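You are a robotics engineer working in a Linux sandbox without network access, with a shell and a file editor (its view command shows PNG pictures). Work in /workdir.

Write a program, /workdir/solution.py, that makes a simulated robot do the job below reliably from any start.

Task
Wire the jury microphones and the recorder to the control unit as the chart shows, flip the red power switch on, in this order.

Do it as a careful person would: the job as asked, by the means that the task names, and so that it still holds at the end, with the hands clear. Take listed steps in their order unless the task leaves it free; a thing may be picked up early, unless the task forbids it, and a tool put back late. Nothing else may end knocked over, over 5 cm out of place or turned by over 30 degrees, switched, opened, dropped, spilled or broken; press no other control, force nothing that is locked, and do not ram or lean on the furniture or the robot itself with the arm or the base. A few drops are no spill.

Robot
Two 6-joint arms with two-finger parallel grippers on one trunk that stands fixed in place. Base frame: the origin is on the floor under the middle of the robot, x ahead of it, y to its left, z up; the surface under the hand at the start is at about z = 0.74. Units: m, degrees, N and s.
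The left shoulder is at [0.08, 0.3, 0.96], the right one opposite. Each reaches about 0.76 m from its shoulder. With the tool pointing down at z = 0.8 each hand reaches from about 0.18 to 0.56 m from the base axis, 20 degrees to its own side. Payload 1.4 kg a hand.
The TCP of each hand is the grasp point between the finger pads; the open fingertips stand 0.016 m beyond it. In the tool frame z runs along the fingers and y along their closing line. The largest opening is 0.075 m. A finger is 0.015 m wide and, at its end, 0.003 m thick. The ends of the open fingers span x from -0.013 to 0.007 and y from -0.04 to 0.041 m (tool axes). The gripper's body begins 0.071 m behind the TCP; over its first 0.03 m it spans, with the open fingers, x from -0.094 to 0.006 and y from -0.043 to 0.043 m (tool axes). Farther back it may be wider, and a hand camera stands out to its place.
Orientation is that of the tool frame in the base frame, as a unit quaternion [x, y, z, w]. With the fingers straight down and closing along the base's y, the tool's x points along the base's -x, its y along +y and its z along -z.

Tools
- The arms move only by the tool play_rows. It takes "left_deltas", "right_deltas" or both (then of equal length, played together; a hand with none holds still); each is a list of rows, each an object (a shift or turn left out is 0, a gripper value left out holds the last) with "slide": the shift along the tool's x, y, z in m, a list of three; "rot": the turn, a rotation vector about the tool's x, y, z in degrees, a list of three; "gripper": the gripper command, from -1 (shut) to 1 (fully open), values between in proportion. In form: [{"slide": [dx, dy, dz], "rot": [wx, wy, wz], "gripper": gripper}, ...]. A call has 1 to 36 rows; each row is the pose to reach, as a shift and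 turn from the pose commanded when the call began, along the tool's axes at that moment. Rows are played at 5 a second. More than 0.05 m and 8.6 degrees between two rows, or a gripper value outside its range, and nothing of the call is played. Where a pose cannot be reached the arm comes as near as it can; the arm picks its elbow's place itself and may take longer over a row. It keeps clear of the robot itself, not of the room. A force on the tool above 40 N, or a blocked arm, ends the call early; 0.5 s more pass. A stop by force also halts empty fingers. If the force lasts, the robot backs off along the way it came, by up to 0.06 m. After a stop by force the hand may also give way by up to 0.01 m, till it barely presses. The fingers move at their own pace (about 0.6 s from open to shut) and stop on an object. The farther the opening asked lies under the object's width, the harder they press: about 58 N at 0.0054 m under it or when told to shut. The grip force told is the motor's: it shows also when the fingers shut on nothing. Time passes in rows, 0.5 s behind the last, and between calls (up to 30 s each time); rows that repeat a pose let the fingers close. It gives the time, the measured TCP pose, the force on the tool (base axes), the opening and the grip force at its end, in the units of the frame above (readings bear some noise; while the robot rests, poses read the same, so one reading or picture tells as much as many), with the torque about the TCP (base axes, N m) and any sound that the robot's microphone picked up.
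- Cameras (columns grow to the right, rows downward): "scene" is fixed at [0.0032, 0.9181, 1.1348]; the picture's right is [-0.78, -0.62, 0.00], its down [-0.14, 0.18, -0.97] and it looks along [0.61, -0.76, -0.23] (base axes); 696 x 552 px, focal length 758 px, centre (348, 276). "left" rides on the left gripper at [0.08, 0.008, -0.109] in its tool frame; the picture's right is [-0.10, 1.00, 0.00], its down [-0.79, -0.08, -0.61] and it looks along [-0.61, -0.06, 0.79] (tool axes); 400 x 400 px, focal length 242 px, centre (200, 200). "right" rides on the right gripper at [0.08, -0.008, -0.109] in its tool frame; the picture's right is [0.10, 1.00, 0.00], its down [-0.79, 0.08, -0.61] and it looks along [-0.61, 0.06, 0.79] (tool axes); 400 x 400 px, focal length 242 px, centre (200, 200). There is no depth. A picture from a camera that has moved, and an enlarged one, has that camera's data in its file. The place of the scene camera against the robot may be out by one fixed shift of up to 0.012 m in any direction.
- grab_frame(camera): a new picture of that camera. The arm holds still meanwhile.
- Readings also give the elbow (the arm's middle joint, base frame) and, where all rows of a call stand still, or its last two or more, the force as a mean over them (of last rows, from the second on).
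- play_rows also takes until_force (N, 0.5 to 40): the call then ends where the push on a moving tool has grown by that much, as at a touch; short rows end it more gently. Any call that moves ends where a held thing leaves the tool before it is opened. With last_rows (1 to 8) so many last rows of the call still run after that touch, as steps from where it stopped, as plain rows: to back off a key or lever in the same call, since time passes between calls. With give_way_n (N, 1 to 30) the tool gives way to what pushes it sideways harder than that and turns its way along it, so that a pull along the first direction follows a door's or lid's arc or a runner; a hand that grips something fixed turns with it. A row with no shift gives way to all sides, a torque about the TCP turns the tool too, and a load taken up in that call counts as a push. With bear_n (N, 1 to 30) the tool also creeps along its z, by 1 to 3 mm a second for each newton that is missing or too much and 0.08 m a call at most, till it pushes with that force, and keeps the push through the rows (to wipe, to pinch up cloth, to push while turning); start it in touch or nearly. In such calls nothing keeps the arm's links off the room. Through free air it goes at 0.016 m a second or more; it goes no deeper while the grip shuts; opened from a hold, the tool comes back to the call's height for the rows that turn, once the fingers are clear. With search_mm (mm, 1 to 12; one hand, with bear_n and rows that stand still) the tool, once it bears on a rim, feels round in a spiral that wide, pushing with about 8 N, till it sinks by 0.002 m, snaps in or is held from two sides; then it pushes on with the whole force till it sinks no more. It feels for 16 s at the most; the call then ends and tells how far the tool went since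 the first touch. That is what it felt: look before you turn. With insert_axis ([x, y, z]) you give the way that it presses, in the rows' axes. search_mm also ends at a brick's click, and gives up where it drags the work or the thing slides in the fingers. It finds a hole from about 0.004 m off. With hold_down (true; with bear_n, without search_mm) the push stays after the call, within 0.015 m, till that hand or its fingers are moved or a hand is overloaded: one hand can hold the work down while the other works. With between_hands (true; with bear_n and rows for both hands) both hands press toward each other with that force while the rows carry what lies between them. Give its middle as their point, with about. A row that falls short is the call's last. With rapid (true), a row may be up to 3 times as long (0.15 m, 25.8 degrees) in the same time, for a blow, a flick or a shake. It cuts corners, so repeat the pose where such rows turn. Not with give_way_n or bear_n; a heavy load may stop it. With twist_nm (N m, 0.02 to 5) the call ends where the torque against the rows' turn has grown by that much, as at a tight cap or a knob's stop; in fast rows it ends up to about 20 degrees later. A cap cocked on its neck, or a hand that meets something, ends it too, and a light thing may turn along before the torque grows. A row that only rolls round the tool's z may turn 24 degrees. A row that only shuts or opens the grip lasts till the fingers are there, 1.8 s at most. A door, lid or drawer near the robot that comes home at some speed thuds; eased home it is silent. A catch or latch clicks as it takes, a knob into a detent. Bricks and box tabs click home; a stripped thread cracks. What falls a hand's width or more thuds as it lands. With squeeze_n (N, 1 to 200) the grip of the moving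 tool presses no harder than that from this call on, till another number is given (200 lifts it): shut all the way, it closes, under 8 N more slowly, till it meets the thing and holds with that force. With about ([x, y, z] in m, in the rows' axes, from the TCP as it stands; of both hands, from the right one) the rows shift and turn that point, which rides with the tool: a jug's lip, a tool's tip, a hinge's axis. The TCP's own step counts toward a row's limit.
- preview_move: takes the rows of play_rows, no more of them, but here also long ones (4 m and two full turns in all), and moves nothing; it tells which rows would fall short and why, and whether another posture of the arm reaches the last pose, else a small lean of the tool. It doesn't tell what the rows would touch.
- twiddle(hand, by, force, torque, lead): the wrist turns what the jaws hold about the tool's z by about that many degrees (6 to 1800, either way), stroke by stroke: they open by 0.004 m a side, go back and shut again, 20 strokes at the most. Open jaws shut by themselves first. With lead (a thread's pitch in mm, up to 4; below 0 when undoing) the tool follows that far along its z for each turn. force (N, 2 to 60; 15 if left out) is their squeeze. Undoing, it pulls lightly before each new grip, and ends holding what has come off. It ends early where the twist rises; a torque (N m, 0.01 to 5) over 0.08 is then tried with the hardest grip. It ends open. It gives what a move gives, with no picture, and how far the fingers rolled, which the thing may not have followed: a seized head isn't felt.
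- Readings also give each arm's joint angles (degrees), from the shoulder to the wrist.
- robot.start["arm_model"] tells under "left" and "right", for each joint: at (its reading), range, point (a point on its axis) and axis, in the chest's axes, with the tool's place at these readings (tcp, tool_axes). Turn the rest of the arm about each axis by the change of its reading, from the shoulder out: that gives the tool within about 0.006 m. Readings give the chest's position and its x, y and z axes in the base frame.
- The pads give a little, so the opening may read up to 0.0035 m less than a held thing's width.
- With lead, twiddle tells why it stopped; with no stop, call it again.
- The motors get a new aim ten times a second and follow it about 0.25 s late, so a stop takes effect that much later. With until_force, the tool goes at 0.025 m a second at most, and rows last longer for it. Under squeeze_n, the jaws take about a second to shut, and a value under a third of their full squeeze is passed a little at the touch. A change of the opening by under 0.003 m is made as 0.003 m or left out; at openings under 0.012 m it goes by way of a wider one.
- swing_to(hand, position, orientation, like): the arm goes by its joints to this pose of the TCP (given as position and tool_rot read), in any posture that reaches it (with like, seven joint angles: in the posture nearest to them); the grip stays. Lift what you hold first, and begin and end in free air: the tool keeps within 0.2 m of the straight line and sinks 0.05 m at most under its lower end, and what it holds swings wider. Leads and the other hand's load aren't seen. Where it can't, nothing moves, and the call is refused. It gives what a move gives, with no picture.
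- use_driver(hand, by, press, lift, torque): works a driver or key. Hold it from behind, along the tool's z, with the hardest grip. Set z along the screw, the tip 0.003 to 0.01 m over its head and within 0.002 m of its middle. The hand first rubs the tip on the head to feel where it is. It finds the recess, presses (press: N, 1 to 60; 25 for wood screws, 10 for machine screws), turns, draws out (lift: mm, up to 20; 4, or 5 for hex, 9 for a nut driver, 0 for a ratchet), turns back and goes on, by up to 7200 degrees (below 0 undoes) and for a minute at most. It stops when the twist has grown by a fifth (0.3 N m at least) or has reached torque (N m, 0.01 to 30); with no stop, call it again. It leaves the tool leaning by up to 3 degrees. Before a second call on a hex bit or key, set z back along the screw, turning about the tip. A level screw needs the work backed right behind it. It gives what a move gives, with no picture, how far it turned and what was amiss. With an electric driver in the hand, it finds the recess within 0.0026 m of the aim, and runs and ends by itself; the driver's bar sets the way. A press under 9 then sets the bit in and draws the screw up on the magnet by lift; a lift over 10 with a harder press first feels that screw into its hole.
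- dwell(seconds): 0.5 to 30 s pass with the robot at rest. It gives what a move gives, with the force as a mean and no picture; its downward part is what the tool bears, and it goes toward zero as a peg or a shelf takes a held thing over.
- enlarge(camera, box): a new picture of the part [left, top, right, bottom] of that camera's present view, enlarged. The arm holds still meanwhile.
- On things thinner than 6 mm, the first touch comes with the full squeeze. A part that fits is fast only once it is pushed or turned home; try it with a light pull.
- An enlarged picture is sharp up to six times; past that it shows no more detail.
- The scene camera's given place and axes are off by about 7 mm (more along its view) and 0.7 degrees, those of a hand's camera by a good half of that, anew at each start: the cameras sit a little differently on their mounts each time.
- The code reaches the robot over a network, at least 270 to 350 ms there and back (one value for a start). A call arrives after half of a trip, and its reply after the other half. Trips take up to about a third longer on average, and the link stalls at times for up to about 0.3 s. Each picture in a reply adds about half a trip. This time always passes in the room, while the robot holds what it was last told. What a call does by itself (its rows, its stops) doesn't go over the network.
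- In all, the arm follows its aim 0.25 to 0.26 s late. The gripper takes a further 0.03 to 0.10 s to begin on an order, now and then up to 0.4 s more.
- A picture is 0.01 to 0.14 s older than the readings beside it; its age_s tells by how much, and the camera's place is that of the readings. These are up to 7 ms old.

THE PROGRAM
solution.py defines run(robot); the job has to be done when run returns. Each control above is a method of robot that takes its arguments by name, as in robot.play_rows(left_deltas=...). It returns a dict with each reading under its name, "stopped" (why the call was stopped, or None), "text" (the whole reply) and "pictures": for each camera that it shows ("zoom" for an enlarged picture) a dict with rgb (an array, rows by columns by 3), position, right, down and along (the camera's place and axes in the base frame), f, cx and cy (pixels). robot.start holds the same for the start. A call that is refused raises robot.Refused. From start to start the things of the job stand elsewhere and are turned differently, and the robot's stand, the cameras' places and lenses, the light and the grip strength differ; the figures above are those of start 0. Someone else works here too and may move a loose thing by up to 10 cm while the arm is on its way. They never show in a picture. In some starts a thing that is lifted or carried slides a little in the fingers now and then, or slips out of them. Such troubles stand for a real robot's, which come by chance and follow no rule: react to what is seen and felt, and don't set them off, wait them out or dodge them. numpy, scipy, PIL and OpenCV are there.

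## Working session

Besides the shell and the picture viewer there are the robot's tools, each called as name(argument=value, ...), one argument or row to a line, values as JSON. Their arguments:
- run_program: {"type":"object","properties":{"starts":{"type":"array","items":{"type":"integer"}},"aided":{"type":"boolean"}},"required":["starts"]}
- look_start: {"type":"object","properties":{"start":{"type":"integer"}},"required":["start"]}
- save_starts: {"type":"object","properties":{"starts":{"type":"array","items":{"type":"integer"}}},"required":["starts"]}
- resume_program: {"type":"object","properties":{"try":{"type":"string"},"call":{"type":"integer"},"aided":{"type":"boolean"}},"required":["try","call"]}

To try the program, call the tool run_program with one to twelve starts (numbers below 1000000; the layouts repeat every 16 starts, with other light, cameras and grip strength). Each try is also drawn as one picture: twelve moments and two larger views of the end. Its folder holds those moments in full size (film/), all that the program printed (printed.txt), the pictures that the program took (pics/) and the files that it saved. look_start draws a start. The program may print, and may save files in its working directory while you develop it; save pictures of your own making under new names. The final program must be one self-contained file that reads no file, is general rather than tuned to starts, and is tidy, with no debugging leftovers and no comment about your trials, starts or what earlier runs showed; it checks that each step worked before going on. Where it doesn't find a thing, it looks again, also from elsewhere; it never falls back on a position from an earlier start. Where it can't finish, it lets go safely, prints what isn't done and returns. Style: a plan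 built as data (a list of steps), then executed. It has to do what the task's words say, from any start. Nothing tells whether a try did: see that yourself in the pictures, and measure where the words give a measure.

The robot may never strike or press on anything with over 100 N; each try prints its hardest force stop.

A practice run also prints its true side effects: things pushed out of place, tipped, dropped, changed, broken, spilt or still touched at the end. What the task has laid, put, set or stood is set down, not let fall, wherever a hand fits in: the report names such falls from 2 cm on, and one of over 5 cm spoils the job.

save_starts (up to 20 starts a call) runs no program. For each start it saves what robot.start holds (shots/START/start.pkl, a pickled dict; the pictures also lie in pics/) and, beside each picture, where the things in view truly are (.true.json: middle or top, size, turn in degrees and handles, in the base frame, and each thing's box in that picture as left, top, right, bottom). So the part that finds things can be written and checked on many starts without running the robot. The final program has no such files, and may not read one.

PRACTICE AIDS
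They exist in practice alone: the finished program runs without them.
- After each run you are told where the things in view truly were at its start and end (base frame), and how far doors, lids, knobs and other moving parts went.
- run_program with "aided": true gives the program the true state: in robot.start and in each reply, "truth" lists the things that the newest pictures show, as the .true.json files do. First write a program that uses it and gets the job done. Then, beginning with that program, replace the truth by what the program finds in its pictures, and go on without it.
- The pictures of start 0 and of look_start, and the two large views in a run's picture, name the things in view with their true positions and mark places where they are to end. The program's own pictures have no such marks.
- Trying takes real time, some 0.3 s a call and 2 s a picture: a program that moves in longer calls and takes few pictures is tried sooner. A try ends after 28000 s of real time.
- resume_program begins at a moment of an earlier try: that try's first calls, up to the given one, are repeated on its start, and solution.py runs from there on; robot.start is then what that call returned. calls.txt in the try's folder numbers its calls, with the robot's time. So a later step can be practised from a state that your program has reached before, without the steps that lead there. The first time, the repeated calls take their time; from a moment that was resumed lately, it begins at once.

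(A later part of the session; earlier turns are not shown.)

```bash
cd /workdir && ls -la src dev && wc -l src/* && cat dev/wrap.py && cat dev/build.py
```

```text
dev:
total 143700
drwxr-xr-x 2 agent agent     4096 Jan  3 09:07 .
drwxr-xr-x 8 agent agent     4096 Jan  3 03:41 ..
-rw-r--r-- 1 agent agent      801 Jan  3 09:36 a.py
-rw-r--r-- 1 agent agent      785 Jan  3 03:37 b.py
-rw-r--r-- 1 agent agent     1244 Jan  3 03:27 base0.py
-rw-r--r-- 1 agent agent     1129 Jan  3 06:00 blk.py
-rw-r--r-- 1 agent agent      240 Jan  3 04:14 build.py
-rw-r--r-- 1 agent agent      330 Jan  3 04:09 cache_0_left.pkl
-rw-r--r-- 1 agent agent      522 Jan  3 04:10 cache_0_right.pkl
-rw-r--r-- 1 agent agent      330 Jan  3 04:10 cache_10_left.pkl
-rw-r--r-- 1 agent agent      391 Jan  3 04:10 cache_10_right.pkl
-rw-r--r-- 1 agent agent      330 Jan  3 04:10 cache_11_left.pkl
-rw-r--r-- 1 agent agent      522 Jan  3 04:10 cache_11_right.pkl
-rw-r--r-- 1 agent agent      330 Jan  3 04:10 cache_12_left.pkl
-rw-r--r-- 1 agent agent      522 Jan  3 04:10 cache_12_right.pkl
-rw-r--r-- 1 agent agent      330 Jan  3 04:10 cache_13_left.pkl
-rw-r--r-- 1 agent agent      522 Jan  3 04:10 cache_13_right.pkl
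-rw-r--r-- 1 agent agent      330 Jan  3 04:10 cache_14_left.pkl
-rw-r--r-- 1 agent agent      522 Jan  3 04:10 cache_14_right.pkl
-rw-r--r-- 1 agent agent      330 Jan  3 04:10 cache_15_left.pkl
-rw-r--r-- 1 agent agent      522 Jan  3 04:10 cache_15_right.pkl
-rw-r--r-- 1 agent agent      330 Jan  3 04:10 cache_1_left.pkl
-rw-r--r-- 1 agent agent      522 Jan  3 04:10 cache_1_right.pkl
-rw-r--r-- 1 agent agent      330 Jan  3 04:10 cache_2_left.pkl
-rw-r--r-- 1 agent agent      522 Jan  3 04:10 cache_2_right.pkl
-rw-r--r-- 1 agent agent      330 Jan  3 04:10 cache_3_left.pkl
-rw-r--r-- 1 agent agent      522 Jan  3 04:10 cache_3_right.pkl
-rw-r--r-- 1 agent agent      330 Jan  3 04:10 cache_4_left.pkl
-rw-r--r-- 1 agent agent      522 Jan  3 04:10 cache_4_right.pkl
-rw-r--r-- 1 agent agent      330 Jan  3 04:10 cache_5_left.pkl
-rw-r--r-- 1 agent agent      522 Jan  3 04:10 cache_5_right.pkl
-rw-r--r-- 1 agent agent      330 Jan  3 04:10 cache_6_left.pkl
-rw-r--r-- 1 agent agent      522 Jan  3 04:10 cache_6_right.pkl
-rw-r--r-- 1 agent agent      330 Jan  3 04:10 cache_7_left.pkl
-rw-r--r-- 1 agent agent      522 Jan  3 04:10 cache_7_right.pkl
-rw-r--r-- 1 agent agent      330 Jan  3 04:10 cache_8_left.pkl
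-rw-r--r-- 1 agent agent      522 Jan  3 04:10 cache_8_right.pkl
-rw-r--r-- 1 agent agent      330 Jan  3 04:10 cache_9_left.pkl
-rw-r--r-- 1 agent agent      522 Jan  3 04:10 cache_9_right.pkl
-rw-r--r-- 1 agent agent     2897 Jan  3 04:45 cal.py
-rw-r--r-- 1 agent agent 20184717 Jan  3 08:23 cap_18_17_350.pkl
-rw-r--r-- 1 agent agent 17777988 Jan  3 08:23 cap_18_20_260.pkl
-rw-r--r-- 1 agent agent 17301411 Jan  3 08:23 cap_18_29_290.pkl
-rw-r--r-- 1 agent agent 26909211 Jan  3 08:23 cap_18_32_400.pkl
-rw-r--r-- 1 agent agent     2020 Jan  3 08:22 capture.py
-rw-r--r-- 1 agent agent     1343 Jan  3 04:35 det.py
-rw-r--r-- 1 agent agent     2521 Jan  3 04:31 dims.py
-rw-r--r-- 1 agent agent      729 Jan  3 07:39 ed.py
-rw-r--r-- 1 agent agent     2048 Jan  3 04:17 exp1.py
-rw-r--r-- 1 agent agent     2209 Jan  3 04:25 exp2.py
-rw-r--r-- 1 agent agent     3081 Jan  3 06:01 exp3.py
-rw-r--r-- 1 agent agent     1695 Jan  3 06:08 exp4.py
-rw-r--r-- 1 agent agent      748 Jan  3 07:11 exp5.py
-rw-r--r-- 1 agent agent     1452 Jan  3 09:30 exp6.py
-rw-r--r-- 1 agent agent     1730 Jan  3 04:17 exp_common.py
-rw-r--r-- 1 agent agent     3402 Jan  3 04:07 geo.py
-rw-r--r-- 1 agent agent  9128146 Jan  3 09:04 held_20_19.pkl
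-rw-r--r-- 1 agent agent  8167603 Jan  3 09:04 held_20_21.pkl
-rw-r--r-- 1 agent agent 10089084 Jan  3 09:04 held_20_22.pkl
-rw-r--r-- 1 agent agent  7687256 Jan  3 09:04 held_20_25.pkl
-rw-r--r-- 1 agent agent 10089264 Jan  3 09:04 held_20_26.pkl
-rw-r--r-- 1 agent agent  9128420 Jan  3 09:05 held_20_28.pkl
-rw-r--r-- 1 agent agent      567 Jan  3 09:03 heldset.py
-rw-r--r-- 1 agent agent     1007 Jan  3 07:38 heldtest.py
-rw-r--r-- 1 agent agent     2246 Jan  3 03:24 kin.py
-rw-r--r-- 1 agent agent      591 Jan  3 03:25 kin0.pkl
-rw-r--r-- 1 agent agent      645 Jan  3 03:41 lib.py
-rw-r--r-- 1 agent agent  2167037 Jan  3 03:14 m0.png
-rw-r--r-- 1 agent agent  2431807 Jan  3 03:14 m1.png
-rw-r--r-- 1 agent agent  2386468 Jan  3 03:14 m2.png
-rw-r--r-- 1 agent agent  2492617 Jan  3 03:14 m3.png
-rw-r--r-- 1 agent agent      931 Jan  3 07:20 maps.py
-rw-r--r-- 1 agent agent      329 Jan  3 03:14 mont.py
-rw-r--r-- 1 agent agent     1285 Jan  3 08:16 notes.py
-rw-r--r-- 1 agent agent      965 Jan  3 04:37 pairtest.py
-rw-r--r-- 1 agent agent     2066 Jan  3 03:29 rect.py
-rw-r--r-- 1 agent agent      871 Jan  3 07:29 replay.py
-rw-r--r-- 1 agent agent     5001 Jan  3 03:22 sfm.py
-rw-r--r-- 1 agent agent   318674 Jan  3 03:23 sfm0.pkl
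-rw-r--r-- 1 agent agent     2583 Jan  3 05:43 snap.py
-rw-r--r-- 1 agent agent    26023 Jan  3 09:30 state.py
-rw-r--r-- 1 agent agent     1308 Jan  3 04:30 stiff.py
-rw-r--r-- 1 agent agent     1535 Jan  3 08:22 sum.py
-rw-r--r-- 1 agent agent   529039 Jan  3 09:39 t.png
-rw-r--r-- 1 agent agent      780 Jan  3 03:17 tile.py
-rw-r--r-- 1 agent agent      688 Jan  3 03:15 tr.py
-rwxr-xr-x 1 agent agent      282 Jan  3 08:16 tr.sh
-rw-r--r-- 1 agent agent     5936 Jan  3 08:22 wrap.py

src:
total 128
drwxr-xr-x 2 agent agent  4096 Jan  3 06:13 .
drwxr-xr-x 8 agent agent  4096 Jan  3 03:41 ..
-rw-r--r-- 1 agent agent  4245 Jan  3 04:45 p1_geometry.py
-rw-r--r-- 1 agent agent 11119 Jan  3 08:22 p2_pictures.py
-rw-r--r-- 1 agent agent 11235 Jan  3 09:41 p3_arm.py
-rw-r--r-- 1 agent agent 17977 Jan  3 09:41 p4_boxes.py
-rw-r--r-- 1 agent agent 13252 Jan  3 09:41 p5_plugs.py
-rw-r--r-- 1 agent agent 10964 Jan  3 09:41 p6_grasps.py
-rw-r--r-- 1 agent agent 33248 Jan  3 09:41 p7_job.py
-rw-r--r-- 1 agent agent  1508 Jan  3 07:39 p8_plan.py
   146 src/p1_geometry.py
   210 src/p2_pictures.py
   217 src/p3_arm.py
   321 src/p4_boxes.py
   262 src/p5_plugs.py
   225 src/p6_grasps.py
   607 src/p7_job.py
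    35 src/p8_plan.py
  2023 total


# ---- development wrapper
import pickle, traceback, io, contextlib, zlib
np.set_printoptions(suppress=True, precision=1, linewidth=200)
NOTES = []; TRACE = []; _STATE = {'calls': 0, 't': 0}
def _t(*a): TRACE.append('[%d %.0fs] ' % (_STATE['calls'], _STATE['t']) + ' '.join(str(x) for x in a))
class _Rec:
    def __init__(s, r):
        s._r = r; s.start = r.start; s.Refused = r.Refused; s.log = []
    def __getattr__(s, name):
        def call(**kw):
            try: out = getattr(s._r, name)(**kw)
            except s.Refused as e: _t('REFUSED', e); raise
            _STATE['calls'] += 1; _STATE['t'] = out.get('time', _STATE['t'])
            s.log.append((name, kw, out))
            odd = [l for l in out['text'].split('\n') if l.startswith(('heard', 'stopped')) or 'reach' in l or 'short' in l]
            if odd: _t('   !!', odd)
            return out
        return call
def _note(tag, pic, pts=None, **kw):
    NOTES.append(dict(tag=tag, call=_STATE['calls'], rgb=cv2.imencode('.jpg', pic.rgb.clip(0, 255).astype(np.uint8), [1, 92])[1], pts=pts, **kw))
def _pp(p): return '%s %s' % (np.round(p.p * 1000, 1), np.round(Rotation.from_matrix(p.R).as_euler('xyz', degrees=True), 1))
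def _hook(owner, name, after=None, before=None):
    get = (lambda: owner[name]) if isinstance(owner, dict) else (lambda: getattr(owner, name))
    try: f = get()
    except (KeyError, AttributeError): return
    def g(*a, **k):
        c = before(*a, **k) if before else None
        out = f(*a, **k)
        if after: after(out, *a, **k)
        return out
    if isinstance(owner, dict): owner[name] = g
    else: setattr(owner, name, g)
import sys as _sys
def _fit_after(out, pictures, kind, prior, *a, **k):
    who = _sys._getframe(2).f_code.co_name
    if who in ('sight_plugs', 'fit_held') or who.startswith('<'): return
    _note('%s %.2f' % (who[-5:], out[1]), pictures[-1], plug_outline(pictures[-1], kind, out[0])[1]); _t('  ', who, '%.2f' % out[1], _pp(out[0]), 'd', _pp(prior.inverse() @ out[0]), 'gap %.1f' % (pictures[-1].gap * 1000))
_hook(globals(), 'fit_plug', _fit_after)
def _held_after(out, pic, kind, held):
    _note('held %.2f' % out[1], pic, plug_outline(pic, kind, pic.tool @ out[0])[1]); _t('   held %.2f' % out[1], _pp(pic.tool @ out[0]), 'd', _pp(held.inverse() @ out[0]), 'gap %.1f' % (pic.gap * 1000))
_hook(globals(), 'fit_held', _held_after)
_hook(Job, 'sight_socket', lambda out, job, g, socket, expected: _t('   mouth', out and np.round((out.p - expected) * 1000, 1)))
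def _obs_after(out, room, pictures, *a, **k):
    pic = pictures[0]; pts = [pic.project(room.box(n).apply(socket_edges(BOXES[n], l)[0])) for n in room.known for l in BOXES[n].sockets]
    _note('obs %d' % len(out), pic, np.vstack(pts) if pts else None)
    _t('   observe', sorted(n[0] + n[-1] + l for n, l in out), {n[0] + n[-1]: np.round(room.state[room.index[n]] * [1e3, 1e3, 57.3, 1e3, 57.3], 1).tolist() for n in {n for n, _ in out}} if len(out) < 3 else '')
_hook(Room, 'observe', _obs_after)
def _leads_after(out, job, kind, *a):
    for pic in out[1]: _note('map', pic, np.vstack([plug_outline(pic, kind, p.pose)[1] for p in out[0]]) if out[0] else None)
_hook(Job, 'sight_leads', _leads_after)
_hook(Job, 'pair_plugs', lambda out, *a, **k: _t('pairs', [['%.0f,%.0f/%.0f %.2f' % (*(p.middle[:2] * 1000), np.degrees(p.pose.yaw), p.score) for p in q] for q in out]))
_hook(Job, 'choose_grasp', lambda g, job, plug, *a, **k: _t('   grasp None') if g is None else _t('   grasp', g.arm.side, np.round(hand_numbers(g.tool) * [1e3, 1e3, 1e3, 1, 1, 1]), 'gap %.0f' % (g.gap * 1000), 'plug yaw %.0f' % np.degrees(plug.pose.yaw), 'RUN %.0f %.0f' % (g.run_in * 1000, g.run_out * 1000) if g.run_in or g.run_out else ''))
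for _n in ('plug_in', 'set_down', 'let_go', 'press_again', 'line_up', 'tug', 'check_wiring', 'switch_on'): _hook(Job, _n, before=(lambda n: lambda *a, **k: _t(n, [x for x in a if isinstance(x, tuple)]))(_n))
def _bear_after(out, push, aim, motions):
    if not hasattr(push, 'ref'): push.ref = _sys._getframe(2).f_locals.get('mouth', aim)
    _t('      f %.1f' % push.force, _sys._getframe(2).f_code.co_name, len(motions), _pp(push.ref.inverse() @ push.grasp.plug), _STATE['force'])
_hook(Push, 'bear', _bear_after)
def _take_after(out, arm, reply): _STATE['force'] = reply[arm.side + '_force']
_hook(Arm, 'take_readings', _take_after)
_hook(Push, 'relax', before=lambda push: push.force and _t('PUSHED', push.grasp.kind.colour, push.arm.side, 'f %.1f' % push.force, 'click' if push.arm.clicked else 'NOCLICK', _pp(push.ref.inverse() @ push.grasp.plug) if hasattr(push, 'ref') else ''))
_hook(Push, 'is_stuck', lambda out, push: _t('stuck', out))
def _move_after(out, arm, *a, **k):
    if _sys._getframe(2).f_code.co_name == 'haul':
        a = np.degrees(np.linalg.norm(turn_vector(arm.slack.R)))
        if a > 2.5: _t('   strain %.1f' % a, _pp(arm.tool))
_hook(Arm, 'move', _move_after)
def _knob_after(out, pic, box): _note('knob', pic, pic.project(out[0].apply(np.array(list(itertools.product((-.5, .5), repeat=3))) * KNOB_SIZE)) if out else None); _t('knob', out and (_pp(out[0]), out[1]))
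_hook(globals(), 'sight_knob', _knob_after)
_hook(globals(), 'cable_grips', lambda out, pic, *a: (_note('grips', pic, pic.project(np.array([g[1] for g in out])) if out else None), _t('   grips', np.round([g[0] for g in out], 1))))
_hook(Job, 'way_out', lambda out, job, arm, tool, *a: _t('   pull', np.round(hand_numbers(tool) * [1e3, 1e3, 1e3, 1, 1, 1]), np.round(out * 1000)))
_print = print
def print(*a):
    _t('PRINT', *a)
    if not str(a[0]).endswith('again'): _print(*a)
_run = run
def run(robot):
    rec = _Rec(robot)
    try:
        _run(rec)
    except Exception:
        _t(traceback.format_exc()); print(traceback.format_exc()[-400:])
    finally:
        open('trace.txt', 'w').write('\n'.join(TRACE) + '\n')
        pickle.dump(dict(start=robot.start, log=rec.log, notes=NOTES), open('log.pkl', 'wb'))
import glob,sys
s=''.join(open(f).read() for f in sorted(glob.glob('/workdir/src/p*.py')))
for f in sys.argv[1:]: s+='\n\n'+open(f).read()
compile(s,'s','exec'); open('/workdir/solution.py','w').write(s); print(len(s.splitlines()),'lines')
```

```bash
cd /workdir && cat src/p1_geometry.py src/p2_pictures.py src/p3_arm.py
```

```text
"""Wire the jury microphones and the recorder to the control unit, then switch it on.

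The hand cameras do all the measuring. The printed socket plates serve as
targets for finding the boxes and for calibrating the arms; each plug is
measured on the table and again in the fingers, and is lined up with its socket
in one and the same picture before it is pushed home.
"""
import functools
import itertools
import re
from dataclasses import dataclass

import cv2
import numpy as np
from scipy import ndimage
from scipy.spatial.transform import Rotation

MM = 0.001
TABLE = 0.74
UP = np.array([0.0, 0.0, 1.0])


class Trouble(Exception):
    """Something didn't work out; it may be tried again."""


# ------------------------------------------------------------------ geometry

def turn(vector):
    """The rotation matrix of a rotation vector in radians."""
    return cv2.Rodrigues(np.asarray(vector, float))[0]


def turn_vector(matrix):
    return Rotation.from_matrix(matrix).as_rotvec()


def unit(vectors):
    return vectors / np.maximum(np.linalg.norm(vectors, axis=-1, keepdims=True), 1e-12)


def wrap(angle):
    return (angle + np.pi) % (2 * np.pi) - np.pi


@dataclass
class Pose:
    R: np.ndarray
    p: np.ndarray

    def __matmul__(self, other):
        return Pose(self.R @ other.R, self.R @ other.p + self.p)

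    def inverse(self):
        return Pose(self.R.T, -self.R.T @ self.p)

    def apply(self, points):
        return np.asarray(points) @ self.R.T + self.p

    def shifted(self, shift):
        """Moved along the outer frame's axes."""
        return Pose(self.R, self.p + shift)

    def advanced(self, x=0.0, y=0.0, z=0.0):
        """Moved along its own axes."""
        return Pose(self.R, self.apply([x, y, z]))

    def nudged(self, twist):
        """Shifted by twist[:3] and turned on the spot by twist[3:]."""
        return Pose(turn(twist[3:]) @ self.R, self.p + twist[:3])

    def toward(self, other, share):
        step = turn_vector(other.R @ self.R.T)
        return self.nudged(share * np.r_[other.p - self.p, step])

    @property
    def yaw(self):
        return np.arctan2(self.R[1, 0], self.R[0, 0])


def level_pose(x, y, z, yaw):
    return Pose(turn(UP * yaw), np.array([x, y, z], float))


def screw(axis, point, angle):
    R = turn(axis * angle)
    return Pose(R, point - R @ point)


def hand_pose(x, y, z, tilt, yaw=0.0, lean=0.0):
    """Fingers down, tilted forward, headed by yaw and leant sideways (degrees)."""
    return Pose(Rotation.from_euler("yxz", [180 - tilt, lean, yaw], degrees=True).as_matrix(), np.array([x, y, z]))


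def hand_numbers(pose):
    """The arguments of hand_pose that give this pose."""
    pitch, lean, yaw = Rotation.from_matrix(pose.R * [-1, 1, -1]).as_euler("yxz", degrees=True)
    return np.r_[pose.p, -pitch, yaw, lean]


def raised(pose, height):
    return pose.shifted(UP * max(0.0, height - pose.p[2]))


def tukey(residuals, limit):
    return np.clip(1 - (residuals / limit) ** 2, 0, None) ** 2


# ---------------------------------------------------------------- the things

SOCKET_HEIGHT = 26 * MM
BOX_HEIGHT = 58 * MM
BOX_DEPTH = 120 * MM
PLATE = np.array([24.15, 21.6]) * MM
SLOT = np.array([13.4, 9.8]) * MM
RING = 8.15 * MM
LABEL_BAND = (14.8 * MM, 27.2 * MM)
LABEL_WIDTH = {"IN": 14.8 * MM, "OUT": 32 * MM, "REC": 29.1 * MM, "MICS": 36.9 * MM}


@dataclass(frozen=True, eq=False)
class BoxKind:
    """A box's front: its width, its shade and its sockets as label: (offset to the left, plug colour)."""
    width: float
    dark: bool
    least_score: float
    sockets: dict


MICROPHONE = BoxKind(125 * MM, True, 0.72, {"IN": (32 * MM, "blue"), "OUT": (-32 * MM, "blue")})
BOXES = {
    "recorder": BoxKind(110 * MM, False, 0.7, {"IN": (0.0, "red")}),
    "control": BoxKind(180 * MM, False, 0.56, {"REC": (50 * MM, "red"), "MICS": (-50 * MM, "blue")}),
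    "microphone 1": MICROPHONE,
    "microphone 2": MICROPHONE,
    "microphone 3": MICROPHONE,
}

CABLE = 400 * MM

OPEN = 75 * MM
TRAVEL_HEIGHT = TABLE + 0.11
FINGERTIP = np.array([7.0, 0.0, 16.0]) * MM
FINGER_PROFILE = np.array([
    # tool z, forward reach (tool -x), thickness
    [16, 8, 2], [-8, 24, 6], [-20, 33, 10], [-36, 58, 19], [-50, 92, 27], [-71, 94, 32]]) * MM


# ------------------------------------------------------------------ pictures

class Picture:
    """A hand camera's picture. Its pose is the best estimate of where the camera truly was."""

    def __init__(self, shot, arm):
        self.rgb = shot["rgb"].astype(np.float32)
        self.f = shot["f"]
        self.centre = np.array([shot["cx"], shot["cy"]]) - 0.5
        self.arm = arm
        self.gap = arm.gap
        self.joints = arm.joints.copy()
        self.read_tool = camera_pose(shot) @ arm.given_mount.inverse()
        self.pose = arm.corrected(self.read_tool, self.joints) @ arm.mount
        self._channels = {}

    def widen(self, right_half):
        """Join the neighbouring enlargement on, matching its exposure."""
        seam = np.median((self.rgb[:, -2:].mean(1) + 1) / (right_half["rgb"][:, :2].mean(1) + 1), axis=0)
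        self.rgb = np.hstack([self.rgb, right_half["rgb"] * seam.astype(np.float32)])

    @property
    def tool(self):
        return self.pose @ self.arm.mount.inverse()

    def channel(self, name):
        if name not in self._channels:
            r, g, b = cv2.split(self.rgb)
            if name == "free":
                image = self._free_of_hand()
            elif name == "grey":
                image = (r + g + b) / 3
            elif name == "light":
                image = self.rgb.max(2)
            elif name == "blue":
                image = b - r
            elif name == "red":
                image = r - g
            elif name == "is blue":
                image = (b - r > 0.28 * b + 8) & (b > 50)
            elif name == "is red":
                image = (r - np.maximum(g, b) > 0.38 * r + 8) & (r > 45)
            elif name == "is lead":
                image = np.maximum(self.channel("is blue"), self.channel("is red")) * self.channel("free")
            else:
                leads = self.channel("is blue") * (b > 85) + self.channel("is red") * (r > 60)
                leads = cv2.dilate(leads, np.ones((5, 5)))
                image = self.channel("free") * (leads == 0)
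            self._channels[name] = image.astype(np.float32)
        return self._channels[name]

    def _free_of_hand(self):
        mask = np.ones(self.rgb.shape[:2], np.uint8)
        to_camera = self.arm.mount.inverse()
        for part in hand_parts(self.gap, margin=0.6 * MM):
            pixels = self._pixels(to_camera.apply(part))
            cv2.fillConvexPoly(mask, cv2.convexHull(np.round(pixels).astype(np.int32)), 0)
        return mask

    def cover(self, cloud):
        """Take whatever lies behind this convex cloud as hidden."""
        cv2.fillConvexPoly(self.channel("bare"), cv2.convexHull(np.round(self.project(cloud)).astype(np.int32)), 0)

    def mark_plugs(self, point):
        """Make the channel "is plug": the parts of leads near this point that are thicker than a cable."""
        size = 2 * int(3.9 * MM * self.scale(point)) + 1
        disc = cv2.getStructuringElement(cv2.MORPH_ELLIPSE, (size, size))
        self._channels["is plug"] = cv2.morphologyEx(self.channel("is lead"), cv2.MORPH_OPEN, disc)

    def _pixels(self, local):
        return self.f * local[..., :2] / np.maximum(local[..., 2:], 5 * MM) + self.centre

    def project(self, points):
        return self._pixels((np.asarray(points) - self.pose.p) @ self.pose.R)

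    def scale(self, points):
        """Pixels per metre at these points."""
        return self.f / np.maximum((np.asarray(points) - self.pose.p) @ self.pose.R[:, 2], 5 * MM)

    def read(self, name, pixels):
        """A channel's values at these pixels; zero outside the picture."""
        pixels = np.asarray(pixels, np.float32)
        grid = pixels.reshape(len(pixels), -1, 2)
        values = cv2.remap(self.channel(name), grid, None, cv2.INTER_LINEAR)
        return values.reshape(pixels.shape[:-1])

    def sample(self, name, points):
        return self.read(name, self.project(points))

    def on_plane(self, pixels, height):
        rays = np.concatenate([(pixels - self.centre) / self.f, np.ones(pixels.shape[:-1] + (1,))], -1) @ self.pose.R.T
        return self.pose.p + rays * (height - self.pose.p[2]) / np.minimum(rays[..., 2:], -1e-3)

    def slopes(self, points, normals):
        """How far each point's image moves along its pixel normal as the point moves in the room."""
        local = (points - self.pose.p) @ self.pose.R
        along = -(normals * local[:, :2]).sum(1, keepdims=True) / local[:, 2:]
        return (np.hstack([normals, along]) * self.f / local[:, 2:]) @ self.pose.R.T

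    def find_edges(self, name, pixels, normals, reach, sign, length=2.0, mask="free"):
        """Offsets along the normals to the nearest clear edge, and each edge's strength.

        sign is +1 where the channel rises along the normal, -1 where it falls, 0 for a thin light line.
        """
        steps = np.arange(-np.ceil(reach + 2), np.ceil(reach + 2) + 0.1, 0.5)
        tangents = normals[:, ::-1] * [1, -1] * np.reshape(length, (-1, 1))
        grid = (pixels[:, None, None] + steps[:, None, None] * normals[:, None, None]
                + np.linspace(-1, 1, 5)[:, None] * tangents[:, None, None])
        profile = self.read(name, grid).mean(2)
        usable = ndimage.minimum_filter1d(self.read(mask, grid).min(2), 7, axis=1) > 0.99
        sign = np.broadcast_to(sign, len(pixels))[:, None]
        rise = 2 * ndimage.gaussian_filter1d(profile, 2.0, axis=1, order=1, mode="nearest")
        line = -6 * ndimage.gaussian_filter1d(profile, 2.4, axis=1, order=2, mode="nearest")
        response = np.where(sign == 0, line, rise * sign)
        left, middle, right = response[:, :-2], response[:, 1:-1], response[:, 2:]
        steps = steps[1:-1]
        peak = (middle >= left) & (middle > right) & usable[:, 1:-1] & (np.abs(steps) <= reach)
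        merit = np.where(peak, middle * (1 - 0.5 * (steps / reach) ** 2), 0)
        rows, best = np.arange(len(pixels)), merit.argmax(1)
        left, middle, right = left[rows, best], middle[rows, best], right[rows, best]
        offset = steps[best] + 0.25 * np.clip((right - left) / np.maximum(2 * middle - left - right, 1e-6), -1, 1)
        return offset, np.where(merit[rows, best] > 0, middle, 0)

    def edge_normals(self, points, tangents, outwards):
        """Where edge points appear, and the pixel normals that point to their outer side."""
        pixels = self.project(points)
        normals = unit(self.project(points + MM * tangents) - pixels)[:, ::-1] * [1, -1]
        side = ((self.project(points + MM * outwards) - pixels) * normals).sum(1, keepdims=True)
        return pixels, normals * np.where(side < 0, -1, 1)


def camera_pose(shot):
    axes = np.column_stack([shot["right"], shot["down"], shot["along"]])
    return Pose(Rotation.from_matrix(axes).as_matrix(), np.array(shot["position"], float))


def hand_parts(gap, margin=0.0):
    """The fingers and the gripper's body as convex clouds of points in the tool frame."""
    parts = []
    for side in (-1, 1):
        rings = [[(x, side * (gap / 2 + y), z + margin) for x in (FINGERTIP[0] + margin, -reach)
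                  for y in (-margin, thickness + margin)] for z, reach, thickness in FINGER_PROFILE]
        parts += [np.array(low + high) for low, high in zip(rings, rings[1:])]
    parts.append(np.array(list(itertools.product((0.008, -0.094), (-0.05, 0.05), (-0.052, -0.1)))))
    return parts


def masked_match(image, mask, template, visible):
    """Normalised correlation of a template over an image, counting only unmasked pixels."""
    def total(a, b):
        return cv2.matchTemplate(a, b, cv2.TM_CCORR)

    image = (image - image[mask > 0].mean() if mask.any() else image) * mask
    template = template - template.mean()
    ones = np.ones_like(template)
    count = np.maximum(total(mask, ones), 1)
    image_sum, template_sum = total(image, ones), total(mask, template)
    covariance = total(image, template) - image_sum * template_sum / count
    spread = (np.maximum(total(image * image, ones) - image_sum ** 2 / count, 4 * count)
              * np.maximum(total(mask, template * template) - template_sum ** 2 / count, 1e-3 * count))
    return np.where(count >= visible * template.size, covariance / np.sqrt(spread), 0)


def fit_fingers(picture):
    """Where the camera sits on its hand, from the outlines of the open fingertips; None if they aren't clear."""
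    picture.pose = picture.arm.given_mount
    points, tangents, outwards, sides = [], [], [], []
    for side in (-1, 1):
        inner = FINGERTIP + [0, side * picture.gap / 2, 0]
        back = (inner + [0, side * 1.9 * MM, 0], np.array([0, side * 0.175, -1]), side, 4, 22)
        end = (inner, np.array([-1, 0, 0]), -side, 2.5, 10)
        for start, along, facing, near, far in (back, end):
            for distance in np.linspace(near, far, 10):
                points.append(start + along * distance * MM)
                tangents.append(along)
                outwards.append([0, facing, 0])
                sides.append(side)
    points, tangents, outwards, sides = map(np.array, (points, tangents, outwards, sides))

    pixels, normals = picture.edge_normals(points, tangents, outwards)
    shifts = np.stack(np.meshgrid(np.arange(-70, 71.0), np.arange(-80, 81.0)), -1).reshape(-1, 1, 2)
    found = np.zeros_like(pixels)
    for side in (-1, 1):
        mine = sides == side
        outside, inside = (picture.read("light", pixels[mine] + shifts + way * 2 * normals[mine]) for way in (1, -1))
        contrast = np.clip((outside - inside) / (outside + inside + 20), -0.1, 0.3) * (np.minimum(outside, inside) > 0)
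        found[mine] = pixels[mine] + shifts[contrast.mean(1).argmax()]
    for _ in range(5):
        slopes = np.vstack([picture.slopes(points, np.tile(axis, (len(points), 1))) for axis in np.eye(2)])
        misfit = (picture.project(points) - found).T.ravel()
        picture.pose = picture.pose.shifted(np.linalg.lstsq(slopes, misfit, rcond=None)[0])

    picture._channels["free"] = np.ones(picture.rgb.shape[:2], np.float32)
    for reach in (6, 4, 3, 2, 2):
        pixels, normals = picture.edge_normals(points, tangents, outwards)
        offset, strength = picture.find_edges("light", pixels, normals, reach, 1)
        weight = (strength > 5) * tukey(offset, reach + 0.5)
        slopes = picture.slopes(points, normals)
        slopes = np.hstack([-slopes, np.cross(slopes, points - FINGERTIP)])
        stiffness = np.diag([1e3] * 3 + [0.3 / np.radians(0.4) ** 2] * 3)
        off_given = np.r_[0, 0, 0, turn_vector(picture.pose.R @ picture.arm.given_mount.R.T)]
        step = np.linalg.solve(slopes.T @ (weight[:, None] * slopes) + stiffness,
                               slopes.T @ (weight * offset) - stiffness @ off_given)
        about_tip = Pose(turn(step[3:]), FINGERTIP - turn(step[3:]) @ FINGERTIP + step[:3])
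        picture.pose = about_tip @ picture.pose
    agreed = ((strength > 5) & (np.abs(offset) < 1)).reshape(4, -1).mean(1)
    plausible = np.linalg.norm(picture.pose.p - picture.arm.given_mount.p) < 22 * MM
    return picture.pose if agreed.min() >= 0.5 and plausible else None


# ---------------------------------------------------------------------- arms

class Arm:
    """One arm: its kinematics, its calibration and its moves, all in true poses."""

    ERROR_SPREAD = np.r_[np.radians([0.7] * 3 + [2.2] * 3 + [0.4] * 3), [3 * MM, 1.5 * MM, 1.5 * MM]]
    STIFFNESS = np.array([300, 300, 300, 12, 12, 12])  # N m per radian, shoulder to wrist
    PLAY = np.radians(0.165)  # the most that the arm lags behind the motor of its upright shoulder joint

    def __init__(self, robot, side):
        self.robot, self.side = robot, side
        self.sign = 1 if side == "left" else -1
        model = robot.start["arm_model"][side]
        self.moving = [j for j, axis in enumerate(model["axis"]) if np.linalg.norm(axis) > 0.5]
        chest = Pose(np.array(robot.start["chest axes"]).T, np.array(robot.start["chest position"]))
        self.home = np.radians(model["at"])[self.moving]
        self.limits = np.radians(model["range"])[self.moving]
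        self.axes = unit(np.array(model["axis"])[self.moving] @ chest.R.T)
        self.points = chest.apply(np.array(model["point"])[self.moving])
        self.home_tool = self.command = self.tool_in(robot.start)
        self.clicked = self.strained = False
        self.pan, self.lag = self.home[0], 0.0
        self.take_readings(robot.start)
        self.given_mount = self.read_tool.inverse() @ camera_pose(robot.start["pictures"][side])
        self.mount = self.given_mount
        self.focal = robot.start["pictures"][side]["f"]
        self.errors = np.zeros(len(self.ERROR_SPREAD))

    def tool_in(self, reply):
        return Pose(Rotation.from_quat(reply[self.side + "_tool_rot"]).as_matrix(), np.array(reply[self.side + "_position"]))

    def take_readings(self, reply):
        self.read_tool = self.tool_in(reply)
        self.joints = np.radians(reply[self.side + "_joint angles"])[self.moving]
        self.gap = reply[self.side + "_finger_gap"]
        pan = self.solve(self.read_tool, self.joints)[0][0]
        self.pan, self.lag = pan, np.clip(self.lag + pan - self.pan, -self.PLAY, self.PLAY)
        self.listen(reply)

    def listen(self, reply):
        self.clicked |= bool(re.search(r"^heard.*(snap|click)", reply["text"], re.MULTILINE))

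    def chain(self, joints):
        """The joints' axes, points on them, and the tool's pose at these angles."""
        moved = Pose(np.eye(3), np.zeros(3))
        axes, points = [], []
        for axis, point, angle in zip(self.axes, self.points, joints - self.home):
            axes.append(moved.R @ axis)
            points.append(moved.apply(point))
            moved = moved @ screw(axis, point, angle)
        return np.array(axes), np.array(points), moved @ self.home_tool

    def solve(self, tool, seed=None):
        """Joint angles for a tool pose, and how far (radians) they stay inside their limits; below 0 if out of reach."""
        joints = (self.home if seed is None else seed).copy()
        for _ in range(40):
            axes, points, now = self.chain(joints)
            miss = np.r_[tool.p - now.p, 0.2 * turn_vector(tool.R @ now.R.T)]
            if np.linalg.norm(miss) < 0.05 * MM:
                return joints, min((joints - self.limits[:, 0]).min(), (self.limits[:, 1] - joints).min())
            slopes = np.hstack([np.cross(axes, now.p - points), 0.2 * axes]).T
            step = np.linalg.solve(slopes.T @ slopes + 1e-5 * np.eye(6), slopes.T @ miss)
            step *= min(1, 0.5 / np.abs(step).max())
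            joints = np.clip(joints + step, self.limits[:, 0] - 0.1, self.limits[:, 1] + 0.1)
        return joints, -1.0

    def error_axes(self, read_tool, joints):
        """The axes about which the true hand is turned from the read one: the joints, and the mount at the fingertips."""
        axes, points, _ = self.chain(joints)
        return np.vstack([axes, read_tool.R.T]), np.vstack([points, [read_tool.apply(FINGERTIP)] * 3])

    def corrected(self, read_tool, joints):
        pose = read_tool
        for axis, point, angle in list(zip(*self.error_axes(read_tool, joints), self.errors))[::-1]:
            pose = screw(axis, point, angle) @ pose
        return screw(self.axes[0], self.points[0], -self.lag) @ pose.shifted(self.errors[9:])

    def error_slopes(self, read_tool, joints, point):
        """How a frame at this point of the hand shifts and turns with each of the arm's errors."""
        axes, points = self.error_axes(read_tool, joints)
        return np.hstack([np.hstack([np.cross(axes, point - points), axes]).T, np.eye(6, 3)])

    @property
    def tool(self):
        return self.corrected(self.read_tool, self.joints)

    def as_read(self, tool):
        """What the readings will say when the tool is truly at this pose."""
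        joints, _ = self.solve(tool, self.joints)
        swing = joints[0] - self.solve(self.tool, self.joints)[0][0]
        taken_up = np.clip(self.lag + 4 * swing, -self.PLAY, self.PLAY) - self.lag
        read = tool = screw(self.axes[0], self.points[0], taken_up) @ tool
        joints = joints - self.errors[:6]
        for _ in range(2):
            read = read @ self.corrected(read, joints).inverse() @ tool
        return read

    def reaches(self, tool):
        seed = self.home.copy()
        seed[-1] = np.radians(np.clip(hand_numbers(tool)[4], -100, 100))
        margin = np.radians(3) + np.abs(self.errors[3:6]).max()
        return all(self.solve(pose, seed + self.errors[:6])[1] > margin for pose in (tool, raised(tool, TRAVEL_HEIGHT)))

    def play(self, commands, gap=None, **options):
        """Play commanded poses as rows, with the fingers at this opening. Gives whether all of them ran."""
        for first in range(0, len(commands), 24):
            rows = []
            for pose in commands[first:first + 24]:
                step = self.command.inverse() @ pose
                rows.append({"slide": step.p.tolist(), "rot": np.degrees(turn_vector(step.R)).tolist()})
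                if gap is not None:
                    rows[-1]["gripper"] = float(np.clip(2 * gap / OPEN - 1, -1, 1))
            reply = self.robot.play_rows(**{self.side + "_deltas": rows}, **options)
            self.take_readings(reply)
            if reply["stopped"] or "out of reach" in reply["text"]:
                self.command = self.read_tool
                return False
            self.command = pose
        return True

    def steer(self, *commands, stride=30 * MM, gap=None, **options):
        """Take the command through these poses in straight lines, a stride to a row, and rest at the last."""
        rows, last = [], hand_numbers(self.command)
        for numbers in map(hand_numbers, commands):
            way = numbers - last
            count = int(max(np.linalg.norm(way[:3]) / stride, np.abs(way[3:]).sum() / 8)) + 1
            rows += [hand_pose(*(last + way * (k + 1) / count)) for k in range(count)]
            last = numbers
        return self.play(rows + rows[-1:], gap, **options)

    def move(self, *tools, **options):
        """Go through these true poses."""
        if not self.steer(*map(self.as_read, tools), **options):
            raise Trouble(f"the {self.side} arm was stopped on its way")

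    def travel(self, tool, gap=None):
        """Go to a pose by a way that passes over the boxes."""
        self.command = self.read_tool
        self.move(raised(self.tool, TRAVEL_HEIGHT), raised(tool, TRAVEL_HEIGHT), tool, gap=gap)

    def visit(self, tools, gap):
        """Travel to each of these poses that is within reach, one for each turn of the caller's loop."""
        for tool in filter(self.reaches, tools):
            self.travel(tool, gap)
            yield tool

    def approach(self, *tools, stride=8 * MM):
        """Go through poses nearby, making up for half of what the soft joints have left the hand off its command."""
        slack = self.command.toward(self.read_tool, 0.5).inverse() @ self.command
        if not self.steer(*[self.as_read(tool) @ slack for tool in tools], stride=stride):
            raise Trouble(f"the {self.side} arm was stopped on its way")

    def land(self, *tools):
        """Go through these poses, and come down gently on the last."""
        self.approach(*[tool.shifted(UP * 4 * MM) for tool in tools])
        self.approach(tools[-1], stride=1.5 * MM)

    def haul(self, *tools):
        """Take a lead through these poses in short steps, and give way if it is caught."""
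        way, loaded = [self.tool], self.gap
        for tool in tools:
            last, step = hand_numbers(way[-1]), hand_numbers(tool) - hand_numbers(way[-1])
            count = int(max(np.linalg.norm(step[:3]) / (12 * MM), np.abs(step[3:]).max() / 10)) + 1
            way += [hand_pose(*(last + step * (k + 1) / count)) for k in range(count)]
        done, strain, self.strained = 0, 0.0, False
        while done < len(way) - 1:
            ahead = way[done + 1:done + (4 if strain < 2.5 else 2)]
            self.move(*ahead, stride=15 * MM)
            done += len(ahead)
            strain = np.degrees(np.linalg.norm(turn_vector(self.slack.R)))
            self.strained |= strain > 2.5
            if self.gap < 0.6 * loaded:
                raise Trouble("the lead has slipped out of the fingers")
            if strain > 6:
                self.move(*way[max(0, done - 4):done][::-1], stride=15 * MM)
                raise Trouble("the cable is caught")

    @property
    def slack(self):
        """Where the command lies in the tool's frame."""
        return self.read_tool.inverse() @ self.command

    def deflections(self, point, force):
        """How far each joint gives when the hand pushes with this force at a point."""
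        axes, points, _ = self.chain(self.joints)
        return np.cross(axes, point - points) @ force / self.STIFFNESS

    def yielding(self, point, force):
        """How far the command has to lie beyond the tool, in the tool's frame, to push with this force at a point."""
        return self.chain(self.joints)[2].inverse() @ self.chain(self.joints + self.deflections(point, force))[2]

    def strongest(self, point, direction):
        """The most force that the wrist can exert this way without being taken for blocked."""
        return np.radians(17) / np.abs(self.deflections(point, direction)).max()

    def set_fingers(self, gap):
        self.play([self.command] * 4, gap)

    def zoom(self, box):
        reply = self.robot.enlarge(camera=self.side, box=[int(edge) for edge in box])
        self.listen(reply)
        return reply["pictures"]["zoom"]

    def wide_picture(self):
        """The half of the camera's view that the fingers leave free, enlarged twice."""
        picture = Picture(self.zoom([0, 0, 200, 200]), self)
        picture.widen(self.zoom([200, 0, 400, 200]))
        return picture

    def close_picture(self, point, width):
        """An enlargement of a field this wide around where this point should be."""
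        local = (self.tool @ self.mount).inverse().apply(point)
        size = int(np.clip(self.focal * width / local[2], 68, 240))
        corner = np.clip(self.focal * local[:2] / local[2] + 200 - size / 2, 0, 400 - size).astype(int)
        return Picture(self.zoom([*corner, *(corner + size)]), self)
```

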